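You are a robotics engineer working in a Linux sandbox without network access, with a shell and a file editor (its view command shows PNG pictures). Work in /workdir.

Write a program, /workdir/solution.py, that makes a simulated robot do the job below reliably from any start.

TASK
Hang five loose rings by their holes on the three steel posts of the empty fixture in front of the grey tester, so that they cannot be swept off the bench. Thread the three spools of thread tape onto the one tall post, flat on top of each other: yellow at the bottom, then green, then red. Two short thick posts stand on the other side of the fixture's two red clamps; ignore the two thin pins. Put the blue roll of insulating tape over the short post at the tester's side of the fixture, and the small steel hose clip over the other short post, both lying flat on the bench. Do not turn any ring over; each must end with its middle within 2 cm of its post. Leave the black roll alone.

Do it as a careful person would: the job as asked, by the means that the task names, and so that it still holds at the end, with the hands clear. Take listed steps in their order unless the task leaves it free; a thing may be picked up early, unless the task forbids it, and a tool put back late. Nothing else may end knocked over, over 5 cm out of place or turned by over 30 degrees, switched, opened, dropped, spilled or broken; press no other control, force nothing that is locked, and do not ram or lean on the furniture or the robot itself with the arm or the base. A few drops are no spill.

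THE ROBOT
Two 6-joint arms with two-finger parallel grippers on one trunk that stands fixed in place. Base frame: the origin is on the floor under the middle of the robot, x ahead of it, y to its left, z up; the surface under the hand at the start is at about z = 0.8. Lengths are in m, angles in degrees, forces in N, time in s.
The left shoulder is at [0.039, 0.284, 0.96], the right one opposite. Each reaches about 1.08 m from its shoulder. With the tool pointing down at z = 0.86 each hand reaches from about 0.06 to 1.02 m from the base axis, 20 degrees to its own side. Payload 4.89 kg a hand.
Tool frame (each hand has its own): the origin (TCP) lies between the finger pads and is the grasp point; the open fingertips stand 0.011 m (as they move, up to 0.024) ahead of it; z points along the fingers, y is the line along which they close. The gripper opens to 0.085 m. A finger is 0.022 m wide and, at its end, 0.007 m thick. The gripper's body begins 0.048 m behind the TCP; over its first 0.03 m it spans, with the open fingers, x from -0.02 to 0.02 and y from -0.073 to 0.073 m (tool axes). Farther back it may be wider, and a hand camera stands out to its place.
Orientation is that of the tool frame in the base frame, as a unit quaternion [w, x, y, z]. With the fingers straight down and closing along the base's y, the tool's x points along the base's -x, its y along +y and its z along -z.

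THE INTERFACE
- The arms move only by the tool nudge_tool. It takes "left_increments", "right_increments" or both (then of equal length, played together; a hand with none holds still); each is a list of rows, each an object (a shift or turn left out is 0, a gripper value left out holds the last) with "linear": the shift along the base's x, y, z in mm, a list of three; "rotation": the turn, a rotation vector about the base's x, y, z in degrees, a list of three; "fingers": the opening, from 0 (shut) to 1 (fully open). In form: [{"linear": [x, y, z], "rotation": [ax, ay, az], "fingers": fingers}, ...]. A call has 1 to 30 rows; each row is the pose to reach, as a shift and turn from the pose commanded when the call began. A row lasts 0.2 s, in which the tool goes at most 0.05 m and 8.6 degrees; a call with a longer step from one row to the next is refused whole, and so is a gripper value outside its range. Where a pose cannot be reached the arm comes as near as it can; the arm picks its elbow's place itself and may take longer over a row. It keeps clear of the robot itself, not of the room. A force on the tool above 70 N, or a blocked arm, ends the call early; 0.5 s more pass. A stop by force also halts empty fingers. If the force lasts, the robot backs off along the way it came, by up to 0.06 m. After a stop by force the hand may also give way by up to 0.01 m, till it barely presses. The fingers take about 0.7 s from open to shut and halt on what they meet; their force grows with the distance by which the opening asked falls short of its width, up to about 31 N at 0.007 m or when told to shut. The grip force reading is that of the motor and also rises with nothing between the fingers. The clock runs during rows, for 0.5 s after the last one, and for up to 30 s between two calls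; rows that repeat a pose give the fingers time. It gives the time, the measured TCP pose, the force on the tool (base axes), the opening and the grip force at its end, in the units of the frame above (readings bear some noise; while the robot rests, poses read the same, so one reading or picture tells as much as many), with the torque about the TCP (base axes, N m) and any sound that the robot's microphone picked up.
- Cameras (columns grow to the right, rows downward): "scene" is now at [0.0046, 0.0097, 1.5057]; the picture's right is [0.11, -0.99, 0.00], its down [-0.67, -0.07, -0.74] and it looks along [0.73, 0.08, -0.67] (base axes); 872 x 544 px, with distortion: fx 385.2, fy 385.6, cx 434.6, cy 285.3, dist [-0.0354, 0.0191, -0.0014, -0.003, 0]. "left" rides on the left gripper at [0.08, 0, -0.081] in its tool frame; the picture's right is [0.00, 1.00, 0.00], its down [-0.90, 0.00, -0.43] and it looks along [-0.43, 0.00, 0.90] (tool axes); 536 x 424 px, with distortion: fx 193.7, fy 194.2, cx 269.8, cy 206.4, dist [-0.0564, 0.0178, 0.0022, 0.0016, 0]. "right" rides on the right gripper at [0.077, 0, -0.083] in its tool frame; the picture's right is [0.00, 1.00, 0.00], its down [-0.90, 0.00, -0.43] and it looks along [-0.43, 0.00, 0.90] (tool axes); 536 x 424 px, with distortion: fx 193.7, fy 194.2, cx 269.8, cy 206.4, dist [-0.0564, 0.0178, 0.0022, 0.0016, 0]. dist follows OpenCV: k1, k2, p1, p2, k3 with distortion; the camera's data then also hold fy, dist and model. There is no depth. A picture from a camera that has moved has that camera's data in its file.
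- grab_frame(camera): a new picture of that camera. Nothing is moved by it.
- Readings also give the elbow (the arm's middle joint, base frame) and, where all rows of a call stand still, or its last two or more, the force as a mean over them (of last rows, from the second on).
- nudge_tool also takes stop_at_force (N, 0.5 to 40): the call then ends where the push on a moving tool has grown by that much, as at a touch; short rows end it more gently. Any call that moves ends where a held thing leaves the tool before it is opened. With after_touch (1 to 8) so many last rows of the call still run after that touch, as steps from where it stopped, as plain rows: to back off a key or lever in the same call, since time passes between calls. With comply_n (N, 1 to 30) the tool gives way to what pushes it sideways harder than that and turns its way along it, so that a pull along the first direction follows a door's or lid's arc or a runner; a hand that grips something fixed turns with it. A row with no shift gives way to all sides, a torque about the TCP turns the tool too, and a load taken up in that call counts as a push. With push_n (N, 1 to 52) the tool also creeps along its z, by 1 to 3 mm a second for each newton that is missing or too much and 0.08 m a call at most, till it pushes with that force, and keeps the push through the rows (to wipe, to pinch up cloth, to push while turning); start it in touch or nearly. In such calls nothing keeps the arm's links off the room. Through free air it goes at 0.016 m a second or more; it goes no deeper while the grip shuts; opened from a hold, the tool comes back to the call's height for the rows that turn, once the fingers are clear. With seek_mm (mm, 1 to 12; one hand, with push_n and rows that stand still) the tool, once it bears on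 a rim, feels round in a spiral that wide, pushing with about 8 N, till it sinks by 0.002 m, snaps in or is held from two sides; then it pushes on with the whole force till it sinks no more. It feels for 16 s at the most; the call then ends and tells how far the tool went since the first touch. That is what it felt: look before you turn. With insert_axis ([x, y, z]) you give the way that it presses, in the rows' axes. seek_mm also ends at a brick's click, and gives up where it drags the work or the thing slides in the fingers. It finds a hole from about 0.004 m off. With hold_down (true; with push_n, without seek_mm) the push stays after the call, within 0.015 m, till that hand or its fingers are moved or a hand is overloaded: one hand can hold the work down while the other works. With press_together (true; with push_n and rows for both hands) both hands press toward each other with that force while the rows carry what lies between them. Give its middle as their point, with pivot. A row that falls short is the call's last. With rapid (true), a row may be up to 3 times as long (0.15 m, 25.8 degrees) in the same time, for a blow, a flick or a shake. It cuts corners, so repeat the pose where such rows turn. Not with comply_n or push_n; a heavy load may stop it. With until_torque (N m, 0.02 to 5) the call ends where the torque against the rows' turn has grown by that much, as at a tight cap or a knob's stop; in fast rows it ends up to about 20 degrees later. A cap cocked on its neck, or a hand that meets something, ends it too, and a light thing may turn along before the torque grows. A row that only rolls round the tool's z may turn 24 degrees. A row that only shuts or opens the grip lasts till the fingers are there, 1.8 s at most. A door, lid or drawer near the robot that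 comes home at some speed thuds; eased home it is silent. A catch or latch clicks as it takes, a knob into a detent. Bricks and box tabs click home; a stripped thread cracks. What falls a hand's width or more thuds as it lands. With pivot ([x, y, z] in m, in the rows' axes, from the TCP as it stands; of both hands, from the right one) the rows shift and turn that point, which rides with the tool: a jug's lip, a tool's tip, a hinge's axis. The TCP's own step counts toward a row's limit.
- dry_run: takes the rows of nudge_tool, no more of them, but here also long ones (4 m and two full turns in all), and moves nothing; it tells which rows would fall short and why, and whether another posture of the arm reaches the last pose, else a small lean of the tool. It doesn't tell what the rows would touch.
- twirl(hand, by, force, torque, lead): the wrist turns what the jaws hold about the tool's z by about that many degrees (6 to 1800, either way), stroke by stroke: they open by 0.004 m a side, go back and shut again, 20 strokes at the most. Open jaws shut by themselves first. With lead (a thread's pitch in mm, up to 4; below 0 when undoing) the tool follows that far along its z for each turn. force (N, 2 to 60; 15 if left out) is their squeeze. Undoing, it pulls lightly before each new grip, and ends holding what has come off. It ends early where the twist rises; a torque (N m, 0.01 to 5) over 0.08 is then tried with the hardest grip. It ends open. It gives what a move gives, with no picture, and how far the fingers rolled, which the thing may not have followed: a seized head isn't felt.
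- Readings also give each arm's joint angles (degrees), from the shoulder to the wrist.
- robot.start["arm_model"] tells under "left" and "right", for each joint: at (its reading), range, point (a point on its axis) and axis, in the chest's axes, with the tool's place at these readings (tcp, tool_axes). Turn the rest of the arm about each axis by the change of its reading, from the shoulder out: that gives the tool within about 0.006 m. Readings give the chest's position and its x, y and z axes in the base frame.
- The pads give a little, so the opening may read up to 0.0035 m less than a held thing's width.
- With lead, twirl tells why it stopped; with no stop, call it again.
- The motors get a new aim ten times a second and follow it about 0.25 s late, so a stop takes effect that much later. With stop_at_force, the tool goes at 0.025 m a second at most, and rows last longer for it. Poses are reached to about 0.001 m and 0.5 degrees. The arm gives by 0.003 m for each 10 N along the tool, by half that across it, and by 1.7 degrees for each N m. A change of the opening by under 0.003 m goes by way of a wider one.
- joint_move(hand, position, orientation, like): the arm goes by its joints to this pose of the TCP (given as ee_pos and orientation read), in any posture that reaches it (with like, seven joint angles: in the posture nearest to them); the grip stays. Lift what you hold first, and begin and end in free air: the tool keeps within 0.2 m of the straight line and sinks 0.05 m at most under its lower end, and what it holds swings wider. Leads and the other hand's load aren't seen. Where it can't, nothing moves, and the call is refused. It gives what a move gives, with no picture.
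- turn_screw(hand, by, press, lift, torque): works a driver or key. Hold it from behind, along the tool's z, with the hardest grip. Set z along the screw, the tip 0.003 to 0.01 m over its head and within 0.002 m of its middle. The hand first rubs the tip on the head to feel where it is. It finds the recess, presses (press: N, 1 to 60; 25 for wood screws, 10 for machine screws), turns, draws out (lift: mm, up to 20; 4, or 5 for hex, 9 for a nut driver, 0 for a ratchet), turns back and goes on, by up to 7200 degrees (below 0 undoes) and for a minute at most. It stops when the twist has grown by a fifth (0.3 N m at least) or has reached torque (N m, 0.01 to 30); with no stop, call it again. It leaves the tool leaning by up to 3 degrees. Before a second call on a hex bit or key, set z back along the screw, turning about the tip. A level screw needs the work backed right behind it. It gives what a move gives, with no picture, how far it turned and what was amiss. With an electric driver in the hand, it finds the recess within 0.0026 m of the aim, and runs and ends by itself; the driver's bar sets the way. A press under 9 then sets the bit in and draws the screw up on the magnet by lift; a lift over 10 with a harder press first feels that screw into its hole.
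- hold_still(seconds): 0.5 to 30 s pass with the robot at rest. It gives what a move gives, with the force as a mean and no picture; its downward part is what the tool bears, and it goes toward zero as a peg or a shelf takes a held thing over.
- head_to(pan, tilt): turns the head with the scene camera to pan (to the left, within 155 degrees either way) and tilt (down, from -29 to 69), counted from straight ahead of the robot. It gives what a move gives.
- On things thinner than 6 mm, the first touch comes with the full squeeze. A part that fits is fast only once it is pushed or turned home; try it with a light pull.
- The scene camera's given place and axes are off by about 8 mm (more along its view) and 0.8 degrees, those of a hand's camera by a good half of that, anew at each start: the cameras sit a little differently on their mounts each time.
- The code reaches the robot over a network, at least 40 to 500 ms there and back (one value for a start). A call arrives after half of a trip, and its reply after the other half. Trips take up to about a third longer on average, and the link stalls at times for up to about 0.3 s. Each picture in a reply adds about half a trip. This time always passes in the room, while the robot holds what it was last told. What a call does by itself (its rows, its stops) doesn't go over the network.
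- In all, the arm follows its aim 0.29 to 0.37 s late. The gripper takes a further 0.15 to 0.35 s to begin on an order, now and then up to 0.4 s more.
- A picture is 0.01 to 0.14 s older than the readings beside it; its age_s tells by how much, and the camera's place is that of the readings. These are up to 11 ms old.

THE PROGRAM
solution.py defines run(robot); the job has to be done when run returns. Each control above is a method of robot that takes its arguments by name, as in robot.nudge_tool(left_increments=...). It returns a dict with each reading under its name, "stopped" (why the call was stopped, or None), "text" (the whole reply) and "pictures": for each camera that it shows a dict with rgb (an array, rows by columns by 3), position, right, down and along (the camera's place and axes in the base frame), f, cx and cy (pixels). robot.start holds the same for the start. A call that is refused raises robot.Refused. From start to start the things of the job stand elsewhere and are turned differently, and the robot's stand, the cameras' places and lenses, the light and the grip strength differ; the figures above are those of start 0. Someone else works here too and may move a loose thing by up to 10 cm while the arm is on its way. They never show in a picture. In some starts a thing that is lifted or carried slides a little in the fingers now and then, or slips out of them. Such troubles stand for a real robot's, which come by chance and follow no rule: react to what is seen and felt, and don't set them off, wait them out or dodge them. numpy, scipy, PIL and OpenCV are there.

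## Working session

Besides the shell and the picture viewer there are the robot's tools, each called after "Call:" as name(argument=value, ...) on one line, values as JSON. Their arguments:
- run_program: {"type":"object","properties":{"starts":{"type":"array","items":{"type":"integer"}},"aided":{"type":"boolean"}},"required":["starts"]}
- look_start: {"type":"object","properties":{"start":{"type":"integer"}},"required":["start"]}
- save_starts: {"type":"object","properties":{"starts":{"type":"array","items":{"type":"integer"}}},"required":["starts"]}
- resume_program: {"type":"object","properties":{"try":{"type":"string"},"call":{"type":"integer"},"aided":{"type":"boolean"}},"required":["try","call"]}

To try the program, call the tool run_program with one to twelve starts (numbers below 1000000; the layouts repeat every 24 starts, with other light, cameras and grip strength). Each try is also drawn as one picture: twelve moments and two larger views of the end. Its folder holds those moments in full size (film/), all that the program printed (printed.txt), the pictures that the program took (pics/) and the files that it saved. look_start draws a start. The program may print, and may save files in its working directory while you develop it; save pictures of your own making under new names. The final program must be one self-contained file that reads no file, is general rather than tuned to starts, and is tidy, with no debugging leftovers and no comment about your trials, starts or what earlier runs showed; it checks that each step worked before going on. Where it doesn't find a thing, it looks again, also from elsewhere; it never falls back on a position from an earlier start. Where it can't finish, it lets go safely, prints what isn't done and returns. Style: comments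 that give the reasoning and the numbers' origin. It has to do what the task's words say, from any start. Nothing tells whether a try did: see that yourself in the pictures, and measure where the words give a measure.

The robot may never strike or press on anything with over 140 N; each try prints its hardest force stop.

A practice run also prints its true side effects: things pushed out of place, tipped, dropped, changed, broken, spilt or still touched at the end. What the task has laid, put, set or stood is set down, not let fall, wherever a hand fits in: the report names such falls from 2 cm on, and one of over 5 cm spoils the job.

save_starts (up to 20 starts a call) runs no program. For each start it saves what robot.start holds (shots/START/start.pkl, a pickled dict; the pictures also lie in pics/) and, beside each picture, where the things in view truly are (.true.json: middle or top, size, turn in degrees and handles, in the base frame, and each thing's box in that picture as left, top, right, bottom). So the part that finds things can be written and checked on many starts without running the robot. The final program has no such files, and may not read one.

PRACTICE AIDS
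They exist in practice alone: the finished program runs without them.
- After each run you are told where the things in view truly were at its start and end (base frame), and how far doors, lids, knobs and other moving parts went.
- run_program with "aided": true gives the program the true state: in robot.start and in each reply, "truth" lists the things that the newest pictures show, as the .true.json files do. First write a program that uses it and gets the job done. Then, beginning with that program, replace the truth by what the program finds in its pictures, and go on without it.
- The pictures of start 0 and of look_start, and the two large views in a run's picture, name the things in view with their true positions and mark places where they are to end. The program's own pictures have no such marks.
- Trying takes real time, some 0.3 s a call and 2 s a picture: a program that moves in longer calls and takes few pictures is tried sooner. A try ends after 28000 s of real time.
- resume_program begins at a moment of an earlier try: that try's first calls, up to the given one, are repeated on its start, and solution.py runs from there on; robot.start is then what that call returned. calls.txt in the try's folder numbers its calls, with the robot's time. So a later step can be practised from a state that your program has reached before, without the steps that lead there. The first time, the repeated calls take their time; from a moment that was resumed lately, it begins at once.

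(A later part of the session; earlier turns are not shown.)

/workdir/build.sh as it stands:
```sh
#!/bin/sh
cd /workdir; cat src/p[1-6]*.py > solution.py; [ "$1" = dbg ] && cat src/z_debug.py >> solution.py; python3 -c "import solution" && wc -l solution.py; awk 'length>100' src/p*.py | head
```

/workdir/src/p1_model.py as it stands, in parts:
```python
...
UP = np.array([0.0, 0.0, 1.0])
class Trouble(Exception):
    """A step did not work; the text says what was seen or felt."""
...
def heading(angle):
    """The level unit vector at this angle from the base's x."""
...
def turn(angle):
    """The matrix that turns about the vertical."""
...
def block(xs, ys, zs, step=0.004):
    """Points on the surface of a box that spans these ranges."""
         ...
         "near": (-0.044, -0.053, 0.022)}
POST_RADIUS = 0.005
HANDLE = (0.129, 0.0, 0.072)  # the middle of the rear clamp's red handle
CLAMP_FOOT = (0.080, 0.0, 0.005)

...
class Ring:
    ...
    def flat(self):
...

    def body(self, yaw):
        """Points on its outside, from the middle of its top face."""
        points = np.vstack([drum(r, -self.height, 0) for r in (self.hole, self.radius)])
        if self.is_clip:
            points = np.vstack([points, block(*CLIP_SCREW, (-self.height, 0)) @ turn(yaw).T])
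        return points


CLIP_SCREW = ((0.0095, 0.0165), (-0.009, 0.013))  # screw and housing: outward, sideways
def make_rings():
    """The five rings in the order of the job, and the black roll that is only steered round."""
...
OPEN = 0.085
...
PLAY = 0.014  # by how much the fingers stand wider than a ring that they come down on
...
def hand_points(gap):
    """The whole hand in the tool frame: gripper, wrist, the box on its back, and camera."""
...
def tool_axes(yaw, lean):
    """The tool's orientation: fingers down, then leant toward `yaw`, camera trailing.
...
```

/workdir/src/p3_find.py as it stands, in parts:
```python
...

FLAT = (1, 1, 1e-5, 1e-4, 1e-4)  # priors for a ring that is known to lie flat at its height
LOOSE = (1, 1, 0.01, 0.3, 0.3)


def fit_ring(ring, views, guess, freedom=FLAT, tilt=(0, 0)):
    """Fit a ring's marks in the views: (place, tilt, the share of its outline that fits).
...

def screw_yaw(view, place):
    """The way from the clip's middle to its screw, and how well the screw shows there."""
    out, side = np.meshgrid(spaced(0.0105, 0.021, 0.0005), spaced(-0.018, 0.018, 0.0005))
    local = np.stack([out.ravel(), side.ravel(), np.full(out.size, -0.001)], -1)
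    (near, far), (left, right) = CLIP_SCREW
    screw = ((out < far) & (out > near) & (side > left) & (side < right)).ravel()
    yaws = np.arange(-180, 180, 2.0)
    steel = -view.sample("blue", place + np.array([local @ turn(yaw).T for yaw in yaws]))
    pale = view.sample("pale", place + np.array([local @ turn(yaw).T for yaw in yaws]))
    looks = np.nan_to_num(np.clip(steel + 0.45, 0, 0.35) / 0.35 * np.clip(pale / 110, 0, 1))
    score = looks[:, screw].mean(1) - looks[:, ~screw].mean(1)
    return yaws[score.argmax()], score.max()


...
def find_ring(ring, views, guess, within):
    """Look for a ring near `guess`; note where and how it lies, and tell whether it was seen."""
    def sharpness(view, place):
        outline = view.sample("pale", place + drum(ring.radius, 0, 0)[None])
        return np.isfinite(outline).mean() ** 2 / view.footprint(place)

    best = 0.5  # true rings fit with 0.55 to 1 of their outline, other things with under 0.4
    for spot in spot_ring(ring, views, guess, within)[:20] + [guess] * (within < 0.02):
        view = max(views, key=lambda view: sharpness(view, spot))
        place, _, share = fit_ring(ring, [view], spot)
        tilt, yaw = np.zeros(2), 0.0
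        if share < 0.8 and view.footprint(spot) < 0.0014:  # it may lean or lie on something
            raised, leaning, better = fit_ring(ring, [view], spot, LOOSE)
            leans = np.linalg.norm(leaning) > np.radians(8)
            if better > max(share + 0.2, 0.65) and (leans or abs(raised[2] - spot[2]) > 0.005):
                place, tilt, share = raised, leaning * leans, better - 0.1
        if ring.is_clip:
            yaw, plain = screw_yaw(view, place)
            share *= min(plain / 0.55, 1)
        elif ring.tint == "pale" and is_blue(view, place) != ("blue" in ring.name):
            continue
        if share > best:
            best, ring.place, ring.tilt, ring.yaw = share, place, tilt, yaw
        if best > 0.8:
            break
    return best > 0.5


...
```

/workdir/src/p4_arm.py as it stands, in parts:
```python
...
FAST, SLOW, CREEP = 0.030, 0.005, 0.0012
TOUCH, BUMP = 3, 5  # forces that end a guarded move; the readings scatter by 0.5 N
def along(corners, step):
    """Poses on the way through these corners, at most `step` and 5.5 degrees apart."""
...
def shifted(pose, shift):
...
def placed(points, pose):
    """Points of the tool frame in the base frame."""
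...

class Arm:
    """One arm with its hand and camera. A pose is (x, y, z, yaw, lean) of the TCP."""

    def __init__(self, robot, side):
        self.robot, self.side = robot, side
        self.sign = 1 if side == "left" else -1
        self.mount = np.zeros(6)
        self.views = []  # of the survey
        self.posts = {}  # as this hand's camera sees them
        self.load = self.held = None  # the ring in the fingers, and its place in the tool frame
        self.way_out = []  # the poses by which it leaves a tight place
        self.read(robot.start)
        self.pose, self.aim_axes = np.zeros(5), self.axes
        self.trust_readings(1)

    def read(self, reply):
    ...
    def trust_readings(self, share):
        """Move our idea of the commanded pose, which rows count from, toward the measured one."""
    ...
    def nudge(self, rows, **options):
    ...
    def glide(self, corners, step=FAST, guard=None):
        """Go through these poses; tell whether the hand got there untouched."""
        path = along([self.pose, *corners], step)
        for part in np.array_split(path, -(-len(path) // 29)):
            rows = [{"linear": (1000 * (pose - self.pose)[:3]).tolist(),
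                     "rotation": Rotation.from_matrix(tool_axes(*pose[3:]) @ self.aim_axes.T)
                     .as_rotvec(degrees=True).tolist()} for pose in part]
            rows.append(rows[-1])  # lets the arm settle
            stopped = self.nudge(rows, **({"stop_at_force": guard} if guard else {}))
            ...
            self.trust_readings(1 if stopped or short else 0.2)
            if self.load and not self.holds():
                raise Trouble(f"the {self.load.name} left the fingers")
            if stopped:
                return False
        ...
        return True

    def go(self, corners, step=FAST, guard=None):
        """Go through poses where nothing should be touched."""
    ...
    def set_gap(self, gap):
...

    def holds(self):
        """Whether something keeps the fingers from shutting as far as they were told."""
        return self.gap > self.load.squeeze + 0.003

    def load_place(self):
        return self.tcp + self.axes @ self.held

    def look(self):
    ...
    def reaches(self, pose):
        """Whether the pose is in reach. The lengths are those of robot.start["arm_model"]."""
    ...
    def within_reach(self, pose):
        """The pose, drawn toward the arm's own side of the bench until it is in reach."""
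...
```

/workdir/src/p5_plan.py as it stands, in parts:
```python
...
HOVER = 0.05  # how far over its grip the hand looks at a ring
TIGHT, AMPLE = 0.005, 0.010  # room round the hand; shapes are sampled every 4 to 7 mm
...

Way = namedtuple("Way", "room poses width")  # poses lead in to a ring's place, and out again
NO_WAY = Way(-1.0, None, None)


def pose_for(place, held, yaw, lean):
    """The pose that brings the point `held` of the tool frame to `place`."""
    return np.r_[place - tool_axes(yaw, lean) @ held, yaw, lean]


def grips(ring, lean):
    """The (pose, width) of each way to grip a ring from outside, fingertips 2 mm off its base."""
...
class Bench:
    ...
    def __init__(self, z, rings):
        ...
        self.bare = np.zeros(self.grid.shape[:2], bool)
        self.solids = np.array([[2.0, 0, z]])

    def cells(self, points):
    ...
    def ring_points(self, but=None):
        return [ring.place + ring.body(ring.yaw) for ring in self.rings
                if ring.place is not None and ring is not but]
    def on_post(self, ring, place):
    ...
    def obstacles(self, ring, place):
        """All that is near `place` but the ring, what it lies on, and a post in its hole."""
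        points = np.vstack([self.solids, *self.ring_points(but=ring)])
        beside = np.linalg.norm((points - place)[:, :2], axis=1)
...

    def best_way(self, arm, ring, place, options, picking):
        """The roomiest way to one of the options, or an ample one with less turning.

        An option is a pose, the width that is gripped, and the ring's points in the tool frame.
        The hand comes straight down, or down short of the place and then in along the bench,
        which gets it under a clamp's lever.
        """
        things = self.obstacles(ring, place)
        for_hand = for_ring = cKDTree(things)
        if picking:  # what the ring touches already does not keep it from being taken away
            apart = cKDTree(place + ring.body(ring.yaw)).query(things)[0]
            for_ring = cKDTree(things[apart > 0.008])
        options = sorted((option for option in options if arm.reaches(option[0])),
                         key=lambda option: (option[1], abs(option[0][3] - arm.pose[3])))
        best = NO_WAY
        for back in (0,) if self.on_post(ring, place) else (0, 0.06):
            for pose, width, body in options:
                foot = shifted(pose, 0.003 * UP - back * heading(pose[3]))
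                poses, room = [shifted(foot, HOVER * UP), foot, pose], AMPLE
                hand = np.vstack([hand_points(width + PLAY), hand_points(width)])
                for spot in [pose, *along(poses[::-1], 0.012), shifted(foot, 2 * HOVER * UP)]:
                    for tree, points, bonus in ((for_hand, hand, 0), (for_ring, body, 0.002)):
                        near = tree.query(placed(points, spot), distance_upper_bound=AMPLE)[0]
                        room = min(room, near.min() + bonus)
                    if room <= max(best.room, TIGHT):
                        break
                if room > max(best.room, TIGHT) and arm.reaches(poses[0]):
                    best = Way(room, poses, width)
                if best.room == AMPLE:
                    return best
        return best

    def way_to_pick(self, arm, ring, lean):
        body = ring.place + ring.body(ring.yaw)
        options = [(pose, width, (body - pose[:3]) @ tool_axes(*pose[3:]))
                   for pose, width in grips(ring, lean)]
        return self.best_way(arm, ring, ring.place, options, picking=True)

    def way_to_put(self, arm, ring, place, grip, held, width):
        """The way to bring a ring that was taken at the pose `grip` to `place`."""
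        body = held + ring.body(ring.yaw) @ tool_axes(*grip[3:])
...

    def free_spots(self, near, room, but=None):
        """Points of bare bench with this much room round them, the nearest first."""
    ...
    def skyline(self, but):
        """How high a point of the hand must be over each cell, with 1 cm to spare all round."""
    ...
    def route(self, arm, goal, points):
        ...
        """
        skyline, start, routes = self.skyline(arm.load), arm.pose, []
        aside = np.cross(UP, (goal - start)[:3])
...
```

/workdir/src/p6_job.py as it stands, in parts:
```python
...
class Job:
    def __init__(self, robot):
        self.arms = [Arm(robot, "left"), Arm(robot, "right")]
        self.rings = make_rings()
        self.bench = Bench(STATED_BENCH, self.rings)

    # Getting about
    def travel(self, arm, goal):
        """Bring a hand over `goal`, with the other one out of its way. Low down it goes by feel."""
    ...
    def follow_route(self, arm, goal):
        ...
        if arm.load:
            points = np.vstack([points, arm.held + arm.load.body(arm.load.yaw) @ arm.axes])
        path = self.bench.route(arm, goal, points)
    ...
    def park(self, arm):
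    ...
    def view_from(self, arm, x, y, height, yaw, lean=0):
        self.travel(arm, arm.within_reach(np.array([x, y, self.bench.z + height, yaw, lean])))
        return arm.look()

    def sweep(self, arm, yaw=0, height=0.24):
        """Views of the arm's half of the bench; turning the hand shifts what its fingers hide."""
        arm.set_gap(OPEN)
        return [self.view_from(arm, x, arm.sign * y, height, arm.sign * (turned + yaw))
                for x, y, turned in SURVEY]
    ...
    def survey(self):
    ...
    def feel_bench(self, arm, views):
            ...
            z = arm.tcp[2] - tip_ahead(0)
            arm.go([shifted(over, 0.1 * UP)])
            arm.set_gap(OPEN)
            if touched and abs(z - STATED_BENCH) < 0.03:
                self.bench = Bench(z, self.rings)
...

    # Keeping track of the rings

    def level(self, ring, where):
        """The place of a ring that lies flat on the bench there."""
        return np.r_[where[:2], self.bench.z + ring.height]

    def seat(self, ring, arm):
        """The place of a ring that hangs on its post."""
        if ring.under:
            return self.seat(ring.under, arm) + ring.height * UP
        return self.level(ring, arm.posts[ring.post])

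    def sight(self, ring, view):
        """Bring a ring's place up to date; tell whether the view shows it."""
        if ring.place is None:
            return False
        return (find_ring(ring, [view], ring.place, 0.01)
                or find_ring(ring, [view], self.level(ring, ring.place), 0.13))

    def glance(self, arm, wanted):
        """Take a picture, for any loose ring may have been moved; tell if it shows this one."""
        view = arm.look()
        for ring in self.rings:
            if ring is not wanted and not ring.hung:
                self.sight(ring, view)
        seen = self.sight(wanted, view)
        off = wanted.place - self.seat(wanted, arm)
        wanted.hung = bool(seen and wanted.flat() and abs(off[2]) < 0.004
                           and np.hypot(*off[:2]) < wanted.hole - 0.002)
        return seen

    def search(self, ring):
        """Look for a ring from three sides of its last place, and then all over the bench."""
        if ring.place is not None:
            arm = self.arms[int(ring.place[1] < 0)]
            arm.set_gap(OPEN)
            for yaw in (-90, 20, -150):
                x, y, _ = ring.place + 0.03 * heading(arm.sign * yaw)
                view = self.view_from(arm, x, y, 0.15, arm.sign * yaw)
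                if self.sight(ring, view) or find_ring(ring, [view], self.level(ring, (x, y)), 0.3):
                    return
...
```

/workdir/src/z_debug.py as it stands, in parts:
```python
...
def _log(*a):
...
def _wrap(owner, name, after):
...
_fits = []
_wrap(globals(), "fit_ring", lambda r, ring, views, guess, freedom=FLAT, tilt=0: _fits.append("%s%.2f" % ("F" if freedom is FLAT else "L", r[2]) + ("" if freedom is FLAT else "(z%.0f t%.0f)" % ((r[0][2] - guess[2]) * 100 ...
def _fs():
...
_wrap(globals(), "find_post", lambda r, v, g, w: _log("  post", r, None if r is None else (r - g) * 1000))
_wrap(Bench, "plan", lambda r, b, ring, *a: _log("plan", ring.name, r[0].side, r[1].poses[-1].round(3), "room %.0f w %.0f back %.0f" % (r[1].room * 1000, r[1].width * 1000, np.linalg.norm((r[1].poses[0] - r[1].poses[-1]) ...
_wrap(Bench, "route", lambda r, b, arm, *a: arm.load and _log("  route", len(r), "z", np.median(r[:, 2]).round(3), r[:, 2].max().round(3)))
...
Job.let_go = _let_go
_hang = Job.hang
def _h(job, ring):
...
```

```bash
cd /workdir && cp -r src src_bak1 && python3 - <<'E'
import re
def sub(f,a,b,n=1):
    s=open(f).read(); assert s.count(a)>=1,(f,a); open(f,'w').write(s.replace(a,b) if n==0 else s.replace(a,b,n))
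f='src/p1_model.py'
sub(f,'''    def body(self, yaw):
''','''    def body(self):
''')
sub(f,'''            points = np.vstack([points, block(*CLIP_SCREW, (-self.height, 0)) @ turn(yaw).T])
''','''            points = np.vstack([points, block(*CLIP_SCREW, (-self.height, 0)) @ turn(self.yaw).T])
''')
f='src/p3_find.py'
sub(f,'''FLAT = (1, 1, 1e-5, 1e-4, 1e-4)  # priors for a ring that is known to lie flat at its height
LOOSE = (1, 1, 0.01, 0.3, 0.3)
''','''FLAT = (1, 1, 1e-5, 1e-4, 1e-4)  # priors for a ring that is known to lie flat at its height
TIPPED = (1, 1, 1e-5, 0.3, 0.3)
LOOSE = (1, 1, 0.01, 0.3, 0.3)
''')
sub(f,'''    best = 0.5  # true rings fit with 0.55 to 1 of their outline, other things with under 0.4
''','''    # Rings fit with 0.55 to 1 of their outline, other things with under 0.4. Screws and nuts
    # can pass for the clip with up to 0.65, so it has to do better where it is not expected.
    best = least = 0.72 if ring.is_clip and within > 0.02 else 0.5
''')
sub(f,"    return best > 0.5\n","    return best > least\n")
sub(f,'''def screw_yaw(view, place):''','''def best_fit(ring, views, guesses, freedom):
    return max((fit_ring(ring, views, guess, freedom) for guess in guesses), key=lambda fit: fit[2])


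def screw_yaw(view, place):''')

f='src/p4_arm.py'
sub(f,'''class Arm:
''','''class Load:
    """A ring in the fingers: the width that is gripped, and its place in the tool frame."""

    def __init__(self, ring, width, grip):
        self.ring, self.width, self.lean = ring, width, grip[4]
        self.place = (ring.place - grip[:3]) @ tool_axes(*grip[3:])
        self.body = ring.body() @ tool_axes(*grip[3:])

    def points(self):
        return self.place + self.body

    def pose_at(self, place, yaw):
        """The pose of the hand that brings the ring to `place`."""
        return np.r_[place - tool_axes(yaw, self.lean) @ self.place, yaw, self.lean]


class Arm:
''')
sub(f,'''        self.load = self.held = None  # the ring in the fingers, and its place in the tool frame
''','''        self.load = None
''')
sub(f,'''            if self.load and not self.holds():
                raise Trouble(f"the {self.load.name} left the fingers")
            if stopped:''','''            self.check_load()
            if stopped:''')
sub(f,'''    def holds(self):
        """Whether something keeps the fingers from shutting as far as they were told."""
        return self.gap > self.load.squeeze + 0.003

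    def load_place(self):
        return self.tcp + self.axes @ self.held
''','''    def feel_for_hole(self):
        """Bear down lightly and feel round in a spiral until the load sinks and bears again."""
        self.nudge([{"linear": [0, 0, 0]}] * 3, push_n=6, seek_mm=5, insert_axis=[0, 0, -1])
        self.trust_readings(1)
        self.check_load()

    def holds(self):
        """Whether something keeps the fingers from shutting as far as they were told."""
        return self.gap > self.load.ring.squeeze + 0.003

    def check_load(self):
        if self.load and not self.holds():
            raise Trouble(f"the {self.load.ring.name} left the fingers")

    def load_place(self):
        return self.tcp + self.axes @ self.load.place
''')

f='src/p5_plan.py'
sub(f,'''Way = namedtuple("Way", "room poses width")  # poses lead in to a ring's place, and out again
NO_WAY = Way(-1.0, None, None)


def pose_for(place, held, yaw, lean):
    """The pose that brings the point `held` of the tool frame to `place`."""
    return np.r_[place - tool_axes(yaw, lean) @ held, yaw, lean]

''','''Way = namedtuple("Way", "room poses load")  # poses lead in to a ring's place, and out again
NO_WAY = Way(-1.0, None, None)
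NO_POINTS = np.empty((0, 3))

''')
sub(f,'''        self.solids = np.array([[2.0, 0, z]])
''','''        self.solids = np.array([[2.0, 0, z]])  # begins with one far point, so never empty
        self.felt = NO_POINTS  # where the fingertips last met something unseen
''')
sub(f,"ring.place + ring.body(ring.yaw) for ring","ring.place + ring.body() for ring")
sub(f,"points = np.vstack([self.solids, *self.ring_points(but=ring)])","points = np.vstack([self.solids, self.felt, *self.ring_points(but=ring)])")
s=open(f).read()
a=s.index("    def best_way("); b=s.index("    def free_spots(")
s=s[:a]+'''    def best_way(self, arm, ring, place, options, picking):
        """The roomiest way to one of the (pose, load) options, or an ample one with less turning.

        The hand comes straight down. To pick it may also come down short of the place and then
        in along the bench, which gets it under a clamp's lever.
        """
        things = self.obstacles(ring, place)
        for_hand = for_ring = cKDTree(things)
        if picking:  # what the ring touches already does not keep it from being taken away
            apart = cKDTree(place + ring.body()).query(things)[0]
            for_ring = cKDTree(things[apart > 0.008])
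        options = sorted((option for option in options if arm.reaches(option[0])),
                         key=lambda option: (option[1].width, abs(option[0][3] - arm.pose[3])))
        best = NO_WAY
        for back in (0, 0.06) if picking and not self.on_post(ring, place) else (0,):
            for pose, load in options:
                foot = shifted(pose, 0.003 * UP - back * heading(pose[3]))
                poses, room = [shifted(foot, HOVER * UP), foot, pose], AMPLE
                hand = np.vstack([hand_points(load.width + PLAY), hand_points(load.width)])
                checks = ((for_hand, hand, 0), (for_ring, load.points(), 0.002))
                for spot in [pose, *along(poses[::-1], 0.012), shifted(foot, 2 * HOVER * UP)]:
                    for tree, points, bonus in checks:
                        near = tree.query(placed(points, spot), distance_upper_bound=AMPLE)[0]
                        room = min(room, near.min() + bonus)
                    if room <= max(best.room, TIGHT):
                        break
                if room > max(best.room, TIGHT) and arm.reaches(poses[0]):
                    best = Way(room, poses, load)
                if best.room == AMPLE:
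                    return best
        return best

    def way_to_pick(self, arm, ring, lean):
        options = [(pose, Load(ring, width, pose)) for pose, width in grips(ring, lean)]
        return self.best_way(arm, ring, ring.place, options, picking=True)

    def way_to_put(self, arm, load, place):
        options = [(load.pose_at(place, yaw), load) for yaw in range(-220, 221, 10)]
        return self.best_way(arm, load.ring, place, options, picking=False)

    def plan(self, ring, seat, arms):
        """The arm and the way to take a ring, and whether it can go to its seat in that grip.

        An upright hand and the first arm are best; a leaning hand reaches farther and gets
        under things. None if no hand can get at the ring.
        """
        best, merit = None, -1
        for lean, arm in product(range(0, 55, 5), arms):
            drawback = 0.0001 * lean + 0.001 * arms.index(arm)  # counted as lost room
            pick = self.way_to_pick(arm, ring, lean) if AMPLE - drawback > merit else NO_WAY
            if pick is NO_WAY:
                continue
            put = self.way_to_put(arm, pick.load, seat)
            direct = put is not NO_WAY and ring.flat()
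            value = (min(pick.room, put.room) if direct else pick.room - 0.003) - drawback
            if value > merit:
                best, merit = (arm, pick, direct), value
        return best

'''+s[b:]
s=s.replace("skyline, start, routes = self.skyline(arm.load), arm.pose, []","skyline, start, routes = self.skyline(arm.load and arm.load.ring), arm.pose, []")
open(f,'w').write(s)

f='src/p6_job.py'
s=open(f).read()
s=s.replace("points = np.vstack([points, arm.held + arm.load.body(arm.load.yaw) @ arm.axes])","points = np.vstack([points, arm.load.points()])")
s=s.replace('''        self.travel(arm, arm.within_reach(np.array([x, y, self.bench.z + height, yaw, lean])))
        return arm.look()''','''        self.travel(arm, arm.within_reach(np.array([x, y, self.bench.z + height, yaw, lean])))
        arm.set_gap(OPEN)
        return arm.look()''')
s=s.replace('''        arm.set_gap(OPEN)
        return [self.view_from(arm, x, arm.sign''','''        return [self.view_from(arm, x, arm.sign''')
s=s.replace('''            arm.go([shifted(over, 0.1 * UP)])
            arm.set_gap(OPEN)
''','''            arm.go([shifted(over, 0.1 * UP)])
''')
a=s.index("    # Keeping track of the rings")
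s=s[:a]+'''    # Keeping track of the rings

    def arms_for(self, ring):
        """The arms, with the one on the side of the ring's post first."""
        return self.arms if ring.post == "tall" else self.arms[::-1]

    def level(self, ring, where):
        """The place of a ring that lies flat on the bench there."""
        return np.r_[where[:2], self.bench.z + ring.height]

    def seat(self, ring, arm):
        """The place of a ring that hangs on its post."""
        if ring.under:
            return self.seat(ring.under, arm) + ring.height * UP
        return self.level(ring, arm.posts[ring.post])

    def at_post(self, ring):
        top = self.arms_for(ring)[0].posts[ring.post]
        return ring.place is not None and np.hypot(*(ring.place - top)[:2]) < ring.hole

    def sight(self, ring, view):
        """Bring a ring's place up to date; tell whether the view shows it."""
        if ring.place is not None and find_ring(ring, [view], ring.place, 0.01):
            return True
        return find_ring(ring, [view], self.level(ring, view.tcp), 0.17)

    def glance(self, arm, wanted):
        """Take a picture, for any loose ring may have been moved; tell if it shows this one."""
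        view = arm.look()
        for ring in self.rings:
            if ring is not wanted and not ring.hung:
                self.sight(ring, view)
        return self.sight(wanted, view)

    def search(self, ring):
        """Look for a ring from three sides of its last place, and then all over the bench."""
        if ring.place is not None:
            arm, (x, y, _) = self.arms[int(ring.place[1] < 0)], ring.place
            for yaw in (-90, 20, -150):
                if self.sight(ring, self.view_from(arm, x, y, 0.15, arm.sign * yaw)):
                    return
        for yaw, arm in product((-70, 0), self.arms):
            if find_ring(ring, self.sweep(arm, yaw, 0.2), self.level(ring, (0.6, 0)), 0.48):
                return
        ring.place = None
        raise Trouble(f"the {ring.name} is nowhere to be seen")

    def inspect(self, ring):
        """Whether a ring lies flat at its seat. Views from two sides give its height to 1 mm."""
        arm = self.arms_for(ring)[0]
        seat = self.seat(ring, arm)
        views = [self.view_from(arm, *seat[:2], 0.13, arm.sign * yaw) for yaw in (20, -110)]
        for view in views:
            self.sight(ring, view)
        place, tilt, share = best_fit(ring, views, (ring.place, seat, seat + NUT * UP), LOOSE)
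        if share < 0.45:
            return False
        ring.place, ring.tilt = place, tilt * (np.linalg.norm(tilt) > ASKEW)
        proud = abs(place[2] - seat[2]) + ring.radius * np.linalg.norm(tilt)
        return self.at_post(ring) and proud < (NUT - 0.001 if ring.is_clip else NUT)

    # Handling a ring

    def approach(self, ring):
        """Hover over a ring until a fresh picture bears out the plan for taking it."""
        arms, looked = self.arms_for(ring), None
        for _ in range(5):
            plan = self.bench.plan(ring, self.seat(ring, arms[0]), arms)
            if plan is None:  # things may lie otherwise than they seemed
                self.bench.felt = NO_POINTS
                self.search(ring)
                raise Trouble(f"no hand can get at the {ring.name}")
            arm, way, _ = plan
            hover = way.poses[0]
            arm.set_gap(way.load.width + PLAY)
            off = np.abs(hover - arm.pose)
            if arm is looked and off[:3].max() < 0.008 and off[3:].max() < 12:
                return plan
            self.travel(arm, hover)
            arm.go([hover], SLOW, BUMP)
            looked = arm if self.glance(arm, ring) else None
            if not looked:
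                self.search(ring)
        raise Trouble(f"the {ring.name} was never where it had been seen")

    def pick(self, arm, way):
        """Come down round the ring, see that it is still there, grip it and take it out."""
        load, ring, arm.way_out = way.load, way.load.ring, way.poses[-2::-1]
        arm.glide(way.poses, SLOW / 2, TOUCH)
        if np.linalg.norm(arm.tcp - way.poses[-1][:3]) > 0.003:
            hand = placed(hand_points(load.width + PLAY), arm.pose)
            self.bench.felt = hand[hand[:, 2] < hand[:, 2].min() + 0.003]
            arm.way_out = [shifted(arm.pose, 0.003 * UP)] + [
                pose for pose in arm.way_out if pose[2] > arm.tcp[2] - 0.003]
            raise Trouble(f"the fingers touched something short of the {ring.name}")
        place, _, share = fit_ring(ring, [arm.look()], ring.place, tilt=ring.tilt)
        if ring.flat() and (share < 0.45 or np.linalg.norm(place - ring.place) > 0.004):
            raise Trouble(f"the {ring.name} is no longer between the fingers")
        load.place[::2] = ((place - arm.tcp) @ arm.axes)[::2]  # along y the fingers centre it
        arm.set_gap(ring.squeeze)
        if not -0.0045 < arm.gap - load.width < 0.002:  # the pads give by up to 3.5 mm
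            gap = arm.gap
            arm.set_gap(load.width + PLAY)
            raise Trouble(f"the fingers shut to {1000 * gap:.0f} mm on the {ring.name}")
        arm.load, ring.hung, self.bench.felt = load, False, NO_POINTS
        arm.go(arm.way_out[:1], SLOW, BUMP)
        arm.way_out = []

    def measure_load(self, arm):
        """See where the ring sits in the fingers; it may have slid since it was gripped."""
        ring, expected, views = arm.load.ring, arm.load_place(), [arm.look()]
        guesses = [expected + shift * arm.axes[:, 0] for shift in (0, -0.004, 0.004)]
        place, tilt, share = best_fit(ring, views, guesses, FLAT)
        if share < 0.8:  # the clip is too small for one view to give its height
            moved = best_fit(ring, views, guesses, TIPPED if ring.is_clip else LOOSE)
            if moved[2] > share + 0.15:
                place, tilt, share = moved
        if share < 0.45 or np.linalg.norm(tilt) > 2 * ASKEW or abs(place[2] - expected[2]) > 0.01:
            raise Trouble(f"the {ring.name} has slid too far in the fingers")
        arm.load.place = (place - arm.tcp) @ arm.axes

    def thread(self, arm):
        """Carry the ring to its post and let it down over it."""
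        load, ring = arm.load, arm.load.ring
        seat, over = self.seat(ring, arm), arm.posts[ring.post] + (ring.height + 0.008) * UP
        way = self.bench.way_to_put(arm, load, seat)
        if way is NO_WAY:
            raise Trouble(f"there is no room at the post for the {ring.name}")
        yaw = way.poses[-1][3]
        self.travel(arm, load.pose_at(over, yaw))
        for _ in range(3):
            arm.go([load.pose_at(over, yaw)], SLOW, BUMP)
            self.measure_load(arm)
            arm.go([load.pose_at(over - 0.003 * UP, yaw)], SLOW, BUMP)
            self.lower(arm, seat)
            # The other rings have 4 mm of play and more. The clip has 2 mm on the post and 1 mm
            # round the nut at its foot, and is worked over both by feel.
            for _ in range(5 * ring.is_clip):
                if arm.load_place()[2] - seat[2] > NUT / 2:
                    arm.feel_for_hole()
            if arm.load_place()[2] - seat[2] < 2 * NUT:  # on a post's top it would be 22 mm up
                return self.let_go(arm)
            arm.go([shifted(arm.pose, (over[2] - arm.load_place()[2]) * UP)], SLOW)
        raise Trouble(f"the {ring.name} does not go over its post")

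    def set_aside(self, arm):
        """Set the ring down on a free spot, where it lies flat and can be gripped afresh."""
        ring = arm.load.ring
        for spot in self.bench.free_spots(arm.load_place(), ring.radius + 0.045, ring)[:60]:
            place = self.level(ring, spot)
            if not all(a.reaches(np.r_[place + 0.07 * UP, 0, 15]) for a in self.arms):
                continue
            way = self.bench.way_to_put(arm, arm.load, place)
            if way.room == AMPLE:
                self.travel(arm, way.poses[1])
                return self.put_down(arm)
        raise Trouble(f"there is no free spot for the {ring.name}")

    def lower(self, arm, place):
        """Go straight down until the ring bears, at most 5 mm past the height of `place`."""
        drop = max(arm.load_place()[2] - place[2], 0) + 0.005
        arm.glide([shifted(arm.pose, -drop * UP)], CREEP, TOUCH)

    def put_down(self, arm):
        ring = arm.load.ring
        self.lower(arm, self.level(ring, arm.load_place()))
        self.let_go(arm)
        ring.place = self.level(ring, ring.place)

    def let_go(self, arm):
        load = arm.load
        load.ring.place, load.ring.tilt, arm.load = arm.load_place(), np.zeros(2), None
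        arm.set_gap(load.width + PLAY)
        arm.go([shifted(arm.pose, HOVER * UP)], SLOW)

    def recover(self):
        """After trouble: leave a tight place, and put down what is held or note where it fell."""
        for arm in self.arms:
            if arm.load and not arm.holds():
                ring, width = arm.load.ring, arm.load.width
                ring.place, ring.tilt = self.level(ring, arm.load_place()), np.zeros(2)
                if self.at_post(ring):
                    ring.place = self.seat(ring, arm)
                arm.load = None
                arm.set_gap(width + PLAY)
            way_out, arm.way_out = arm.way_out, []
            if way_out:
                arm.go(way_out, SLOW, 3 * BUMP)
            if arm.load:
                self.set_aside(arm)

    def hang(self, ring):
        """Work on a ring until it is seen to hang, or is lost, or ten tries are used up."""
        for tries_left in range(10, -1, -1):
            try:
                self.recover()
                if ring.place is None:
                    self.search(ring)
                ring.hung = self.at_post(ring) and self.inspect(ring)
                if ring.hung or not tries_left:
                    return
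                arm, way, direct = self.approach(ring)
                self.pick(arm, way)
                if direct:
                    self.thread(arm)
                else:
                    self.set_aside(arm)
            except Trouble as trouble:
                print(f"Trouble: {trouble}.")
                if ring.place is None:
                    return

    def hang_all(self):
        """Hang the rings in their order; a second round sees that each is still in its place."""
        for ring in 2 * self.wanted:
            covered = any(other.under is ring and self.at_post(other) for other in self.wanted)
            if not covered and (ring.under is None or ring.under.hung):
                self.hang(ring)

    def finish(self):
        """Leave the hands empty and clear, whatever has happened."""
        for arm in self.arms:
            try:
                if arm.load:
                    self.put_down(arm)
                self.park(arm)
            except Trouble as trouble:
                print(f"Trouble: {trouble}.")


def run(robot):
    job = Job(robot)
    try:
        job.survey()
        job.hang_all()
        job.recover()
    except Trouble as trouble:
        print(f"Stopped: {trouble}.")
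    job.finish()
    left = [ring.name for ring in job.wanted if not ring.hung]
    print(f"Not hung: {', '.join(left)}." if left else "All five rings hang on their posts.")
'''
s=s.replace('''        self.rings = make_rings()
''','''        self.rings = make_rings()
        self.wanted = [ring for ring in self.rings if ring.post]
''')
open(f,'w').write(s)
sub('src/p1_model.py','POST_RADIUS = 0.005\n','POST_RADIUS = 0.005\nNUT = 0.004  # the height of the nut at the foot of each post\n')
sub('src/p3_find.py','LOOSE = (1, 1, 0.01, 0.3, 0.3)\n','LOOSE = (1, 1, 0.01, 0.3, 0.3)\nASKEW = np.radians(8)  # a fitted tilt scatters by up to half of this\n')
sub('src/p3_find.py','leans = np.linalg.norm(leaning) > np.radians(8)','leans = np.linalg.norm(leaning) > ASKEW')

f='src/z_debug.py'
s=open(f).read()
a=s.index('_wrap(Bench, "plan"'); b=s.index('_hang = Job.hang')
s=s[:a]+'''_wrap(Bench, "plan", lambda r, b, ring, *a: _log("plan", ring.name, None) if r is None else _log("plan", ring.name, r[0].side, r[1].poses[-1].round(3), "room %.0f w %.0f back %.0f" % (r[1].room * 1000, r[1].load.width * 1000, np.linalg.norm((r[1].poses[0] - r[1].poses[-1])[:2]) * 1000), r[2]))
_wrap(Bench, "route", lambda r, b, arm, *a: arm.load and _log("  route", len(r), "z", np.median(r[:, 2]).round(3), r[:, 2].max().round(3)))
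_wrap(Job, "feel_bench", lambda r, job, *a: _log("bench", job.bench.z))
_wrap(Job, "pick", lambda r, job, arm, *a: _log("picked gap", arm.gap, "held", (arm.load.place * 1000).round(1), _fs()))
_wrap(Job, "measure_load", lambda r, job, arm: _log("  load gap", arm.gap, "held", (arm.load.place * 1000).round(1), _fs()))
_wrap(Job, "inspect", lambda r, job, ring: _log("INSPECT", ring.name, r, ((ring.place - job.seat(ring, job.arms_for(ring)[0])) * 1000).round(1), _B[0]))
_B = [None]
def _bf(r, *a): _B[0] = "tilt %.1f share %.2f" % (np.degrees(np.linalg.norm(r[1])), r[2])
_wrap(globals(), "best_fit", _bf)
_wrap(Arm, "feel_for_hole", lambda r, arm: _log("  seek", arm.load_place()))
_lg = Job.let_go
def _let_go(job, arm):
    _log("let go off by", ((arm.load_place() - job.seat(arm.load.ring, arm)) * 1000).round(1)); _lg(job, arm)
Job.let_go = _let_go
'''+s[b:]
s=s.replace('("F" if freedom is FLAT else "L", r[2])','("F" if freedom is FLAT else "L" if freedom is LOOSE else "T", r[2])')
open(f,'w').write(s)
E
./build.sh dbg; python3 -m pyflakes solution.py 2>/dev/null | head
```

```text
1345 solution.py
```

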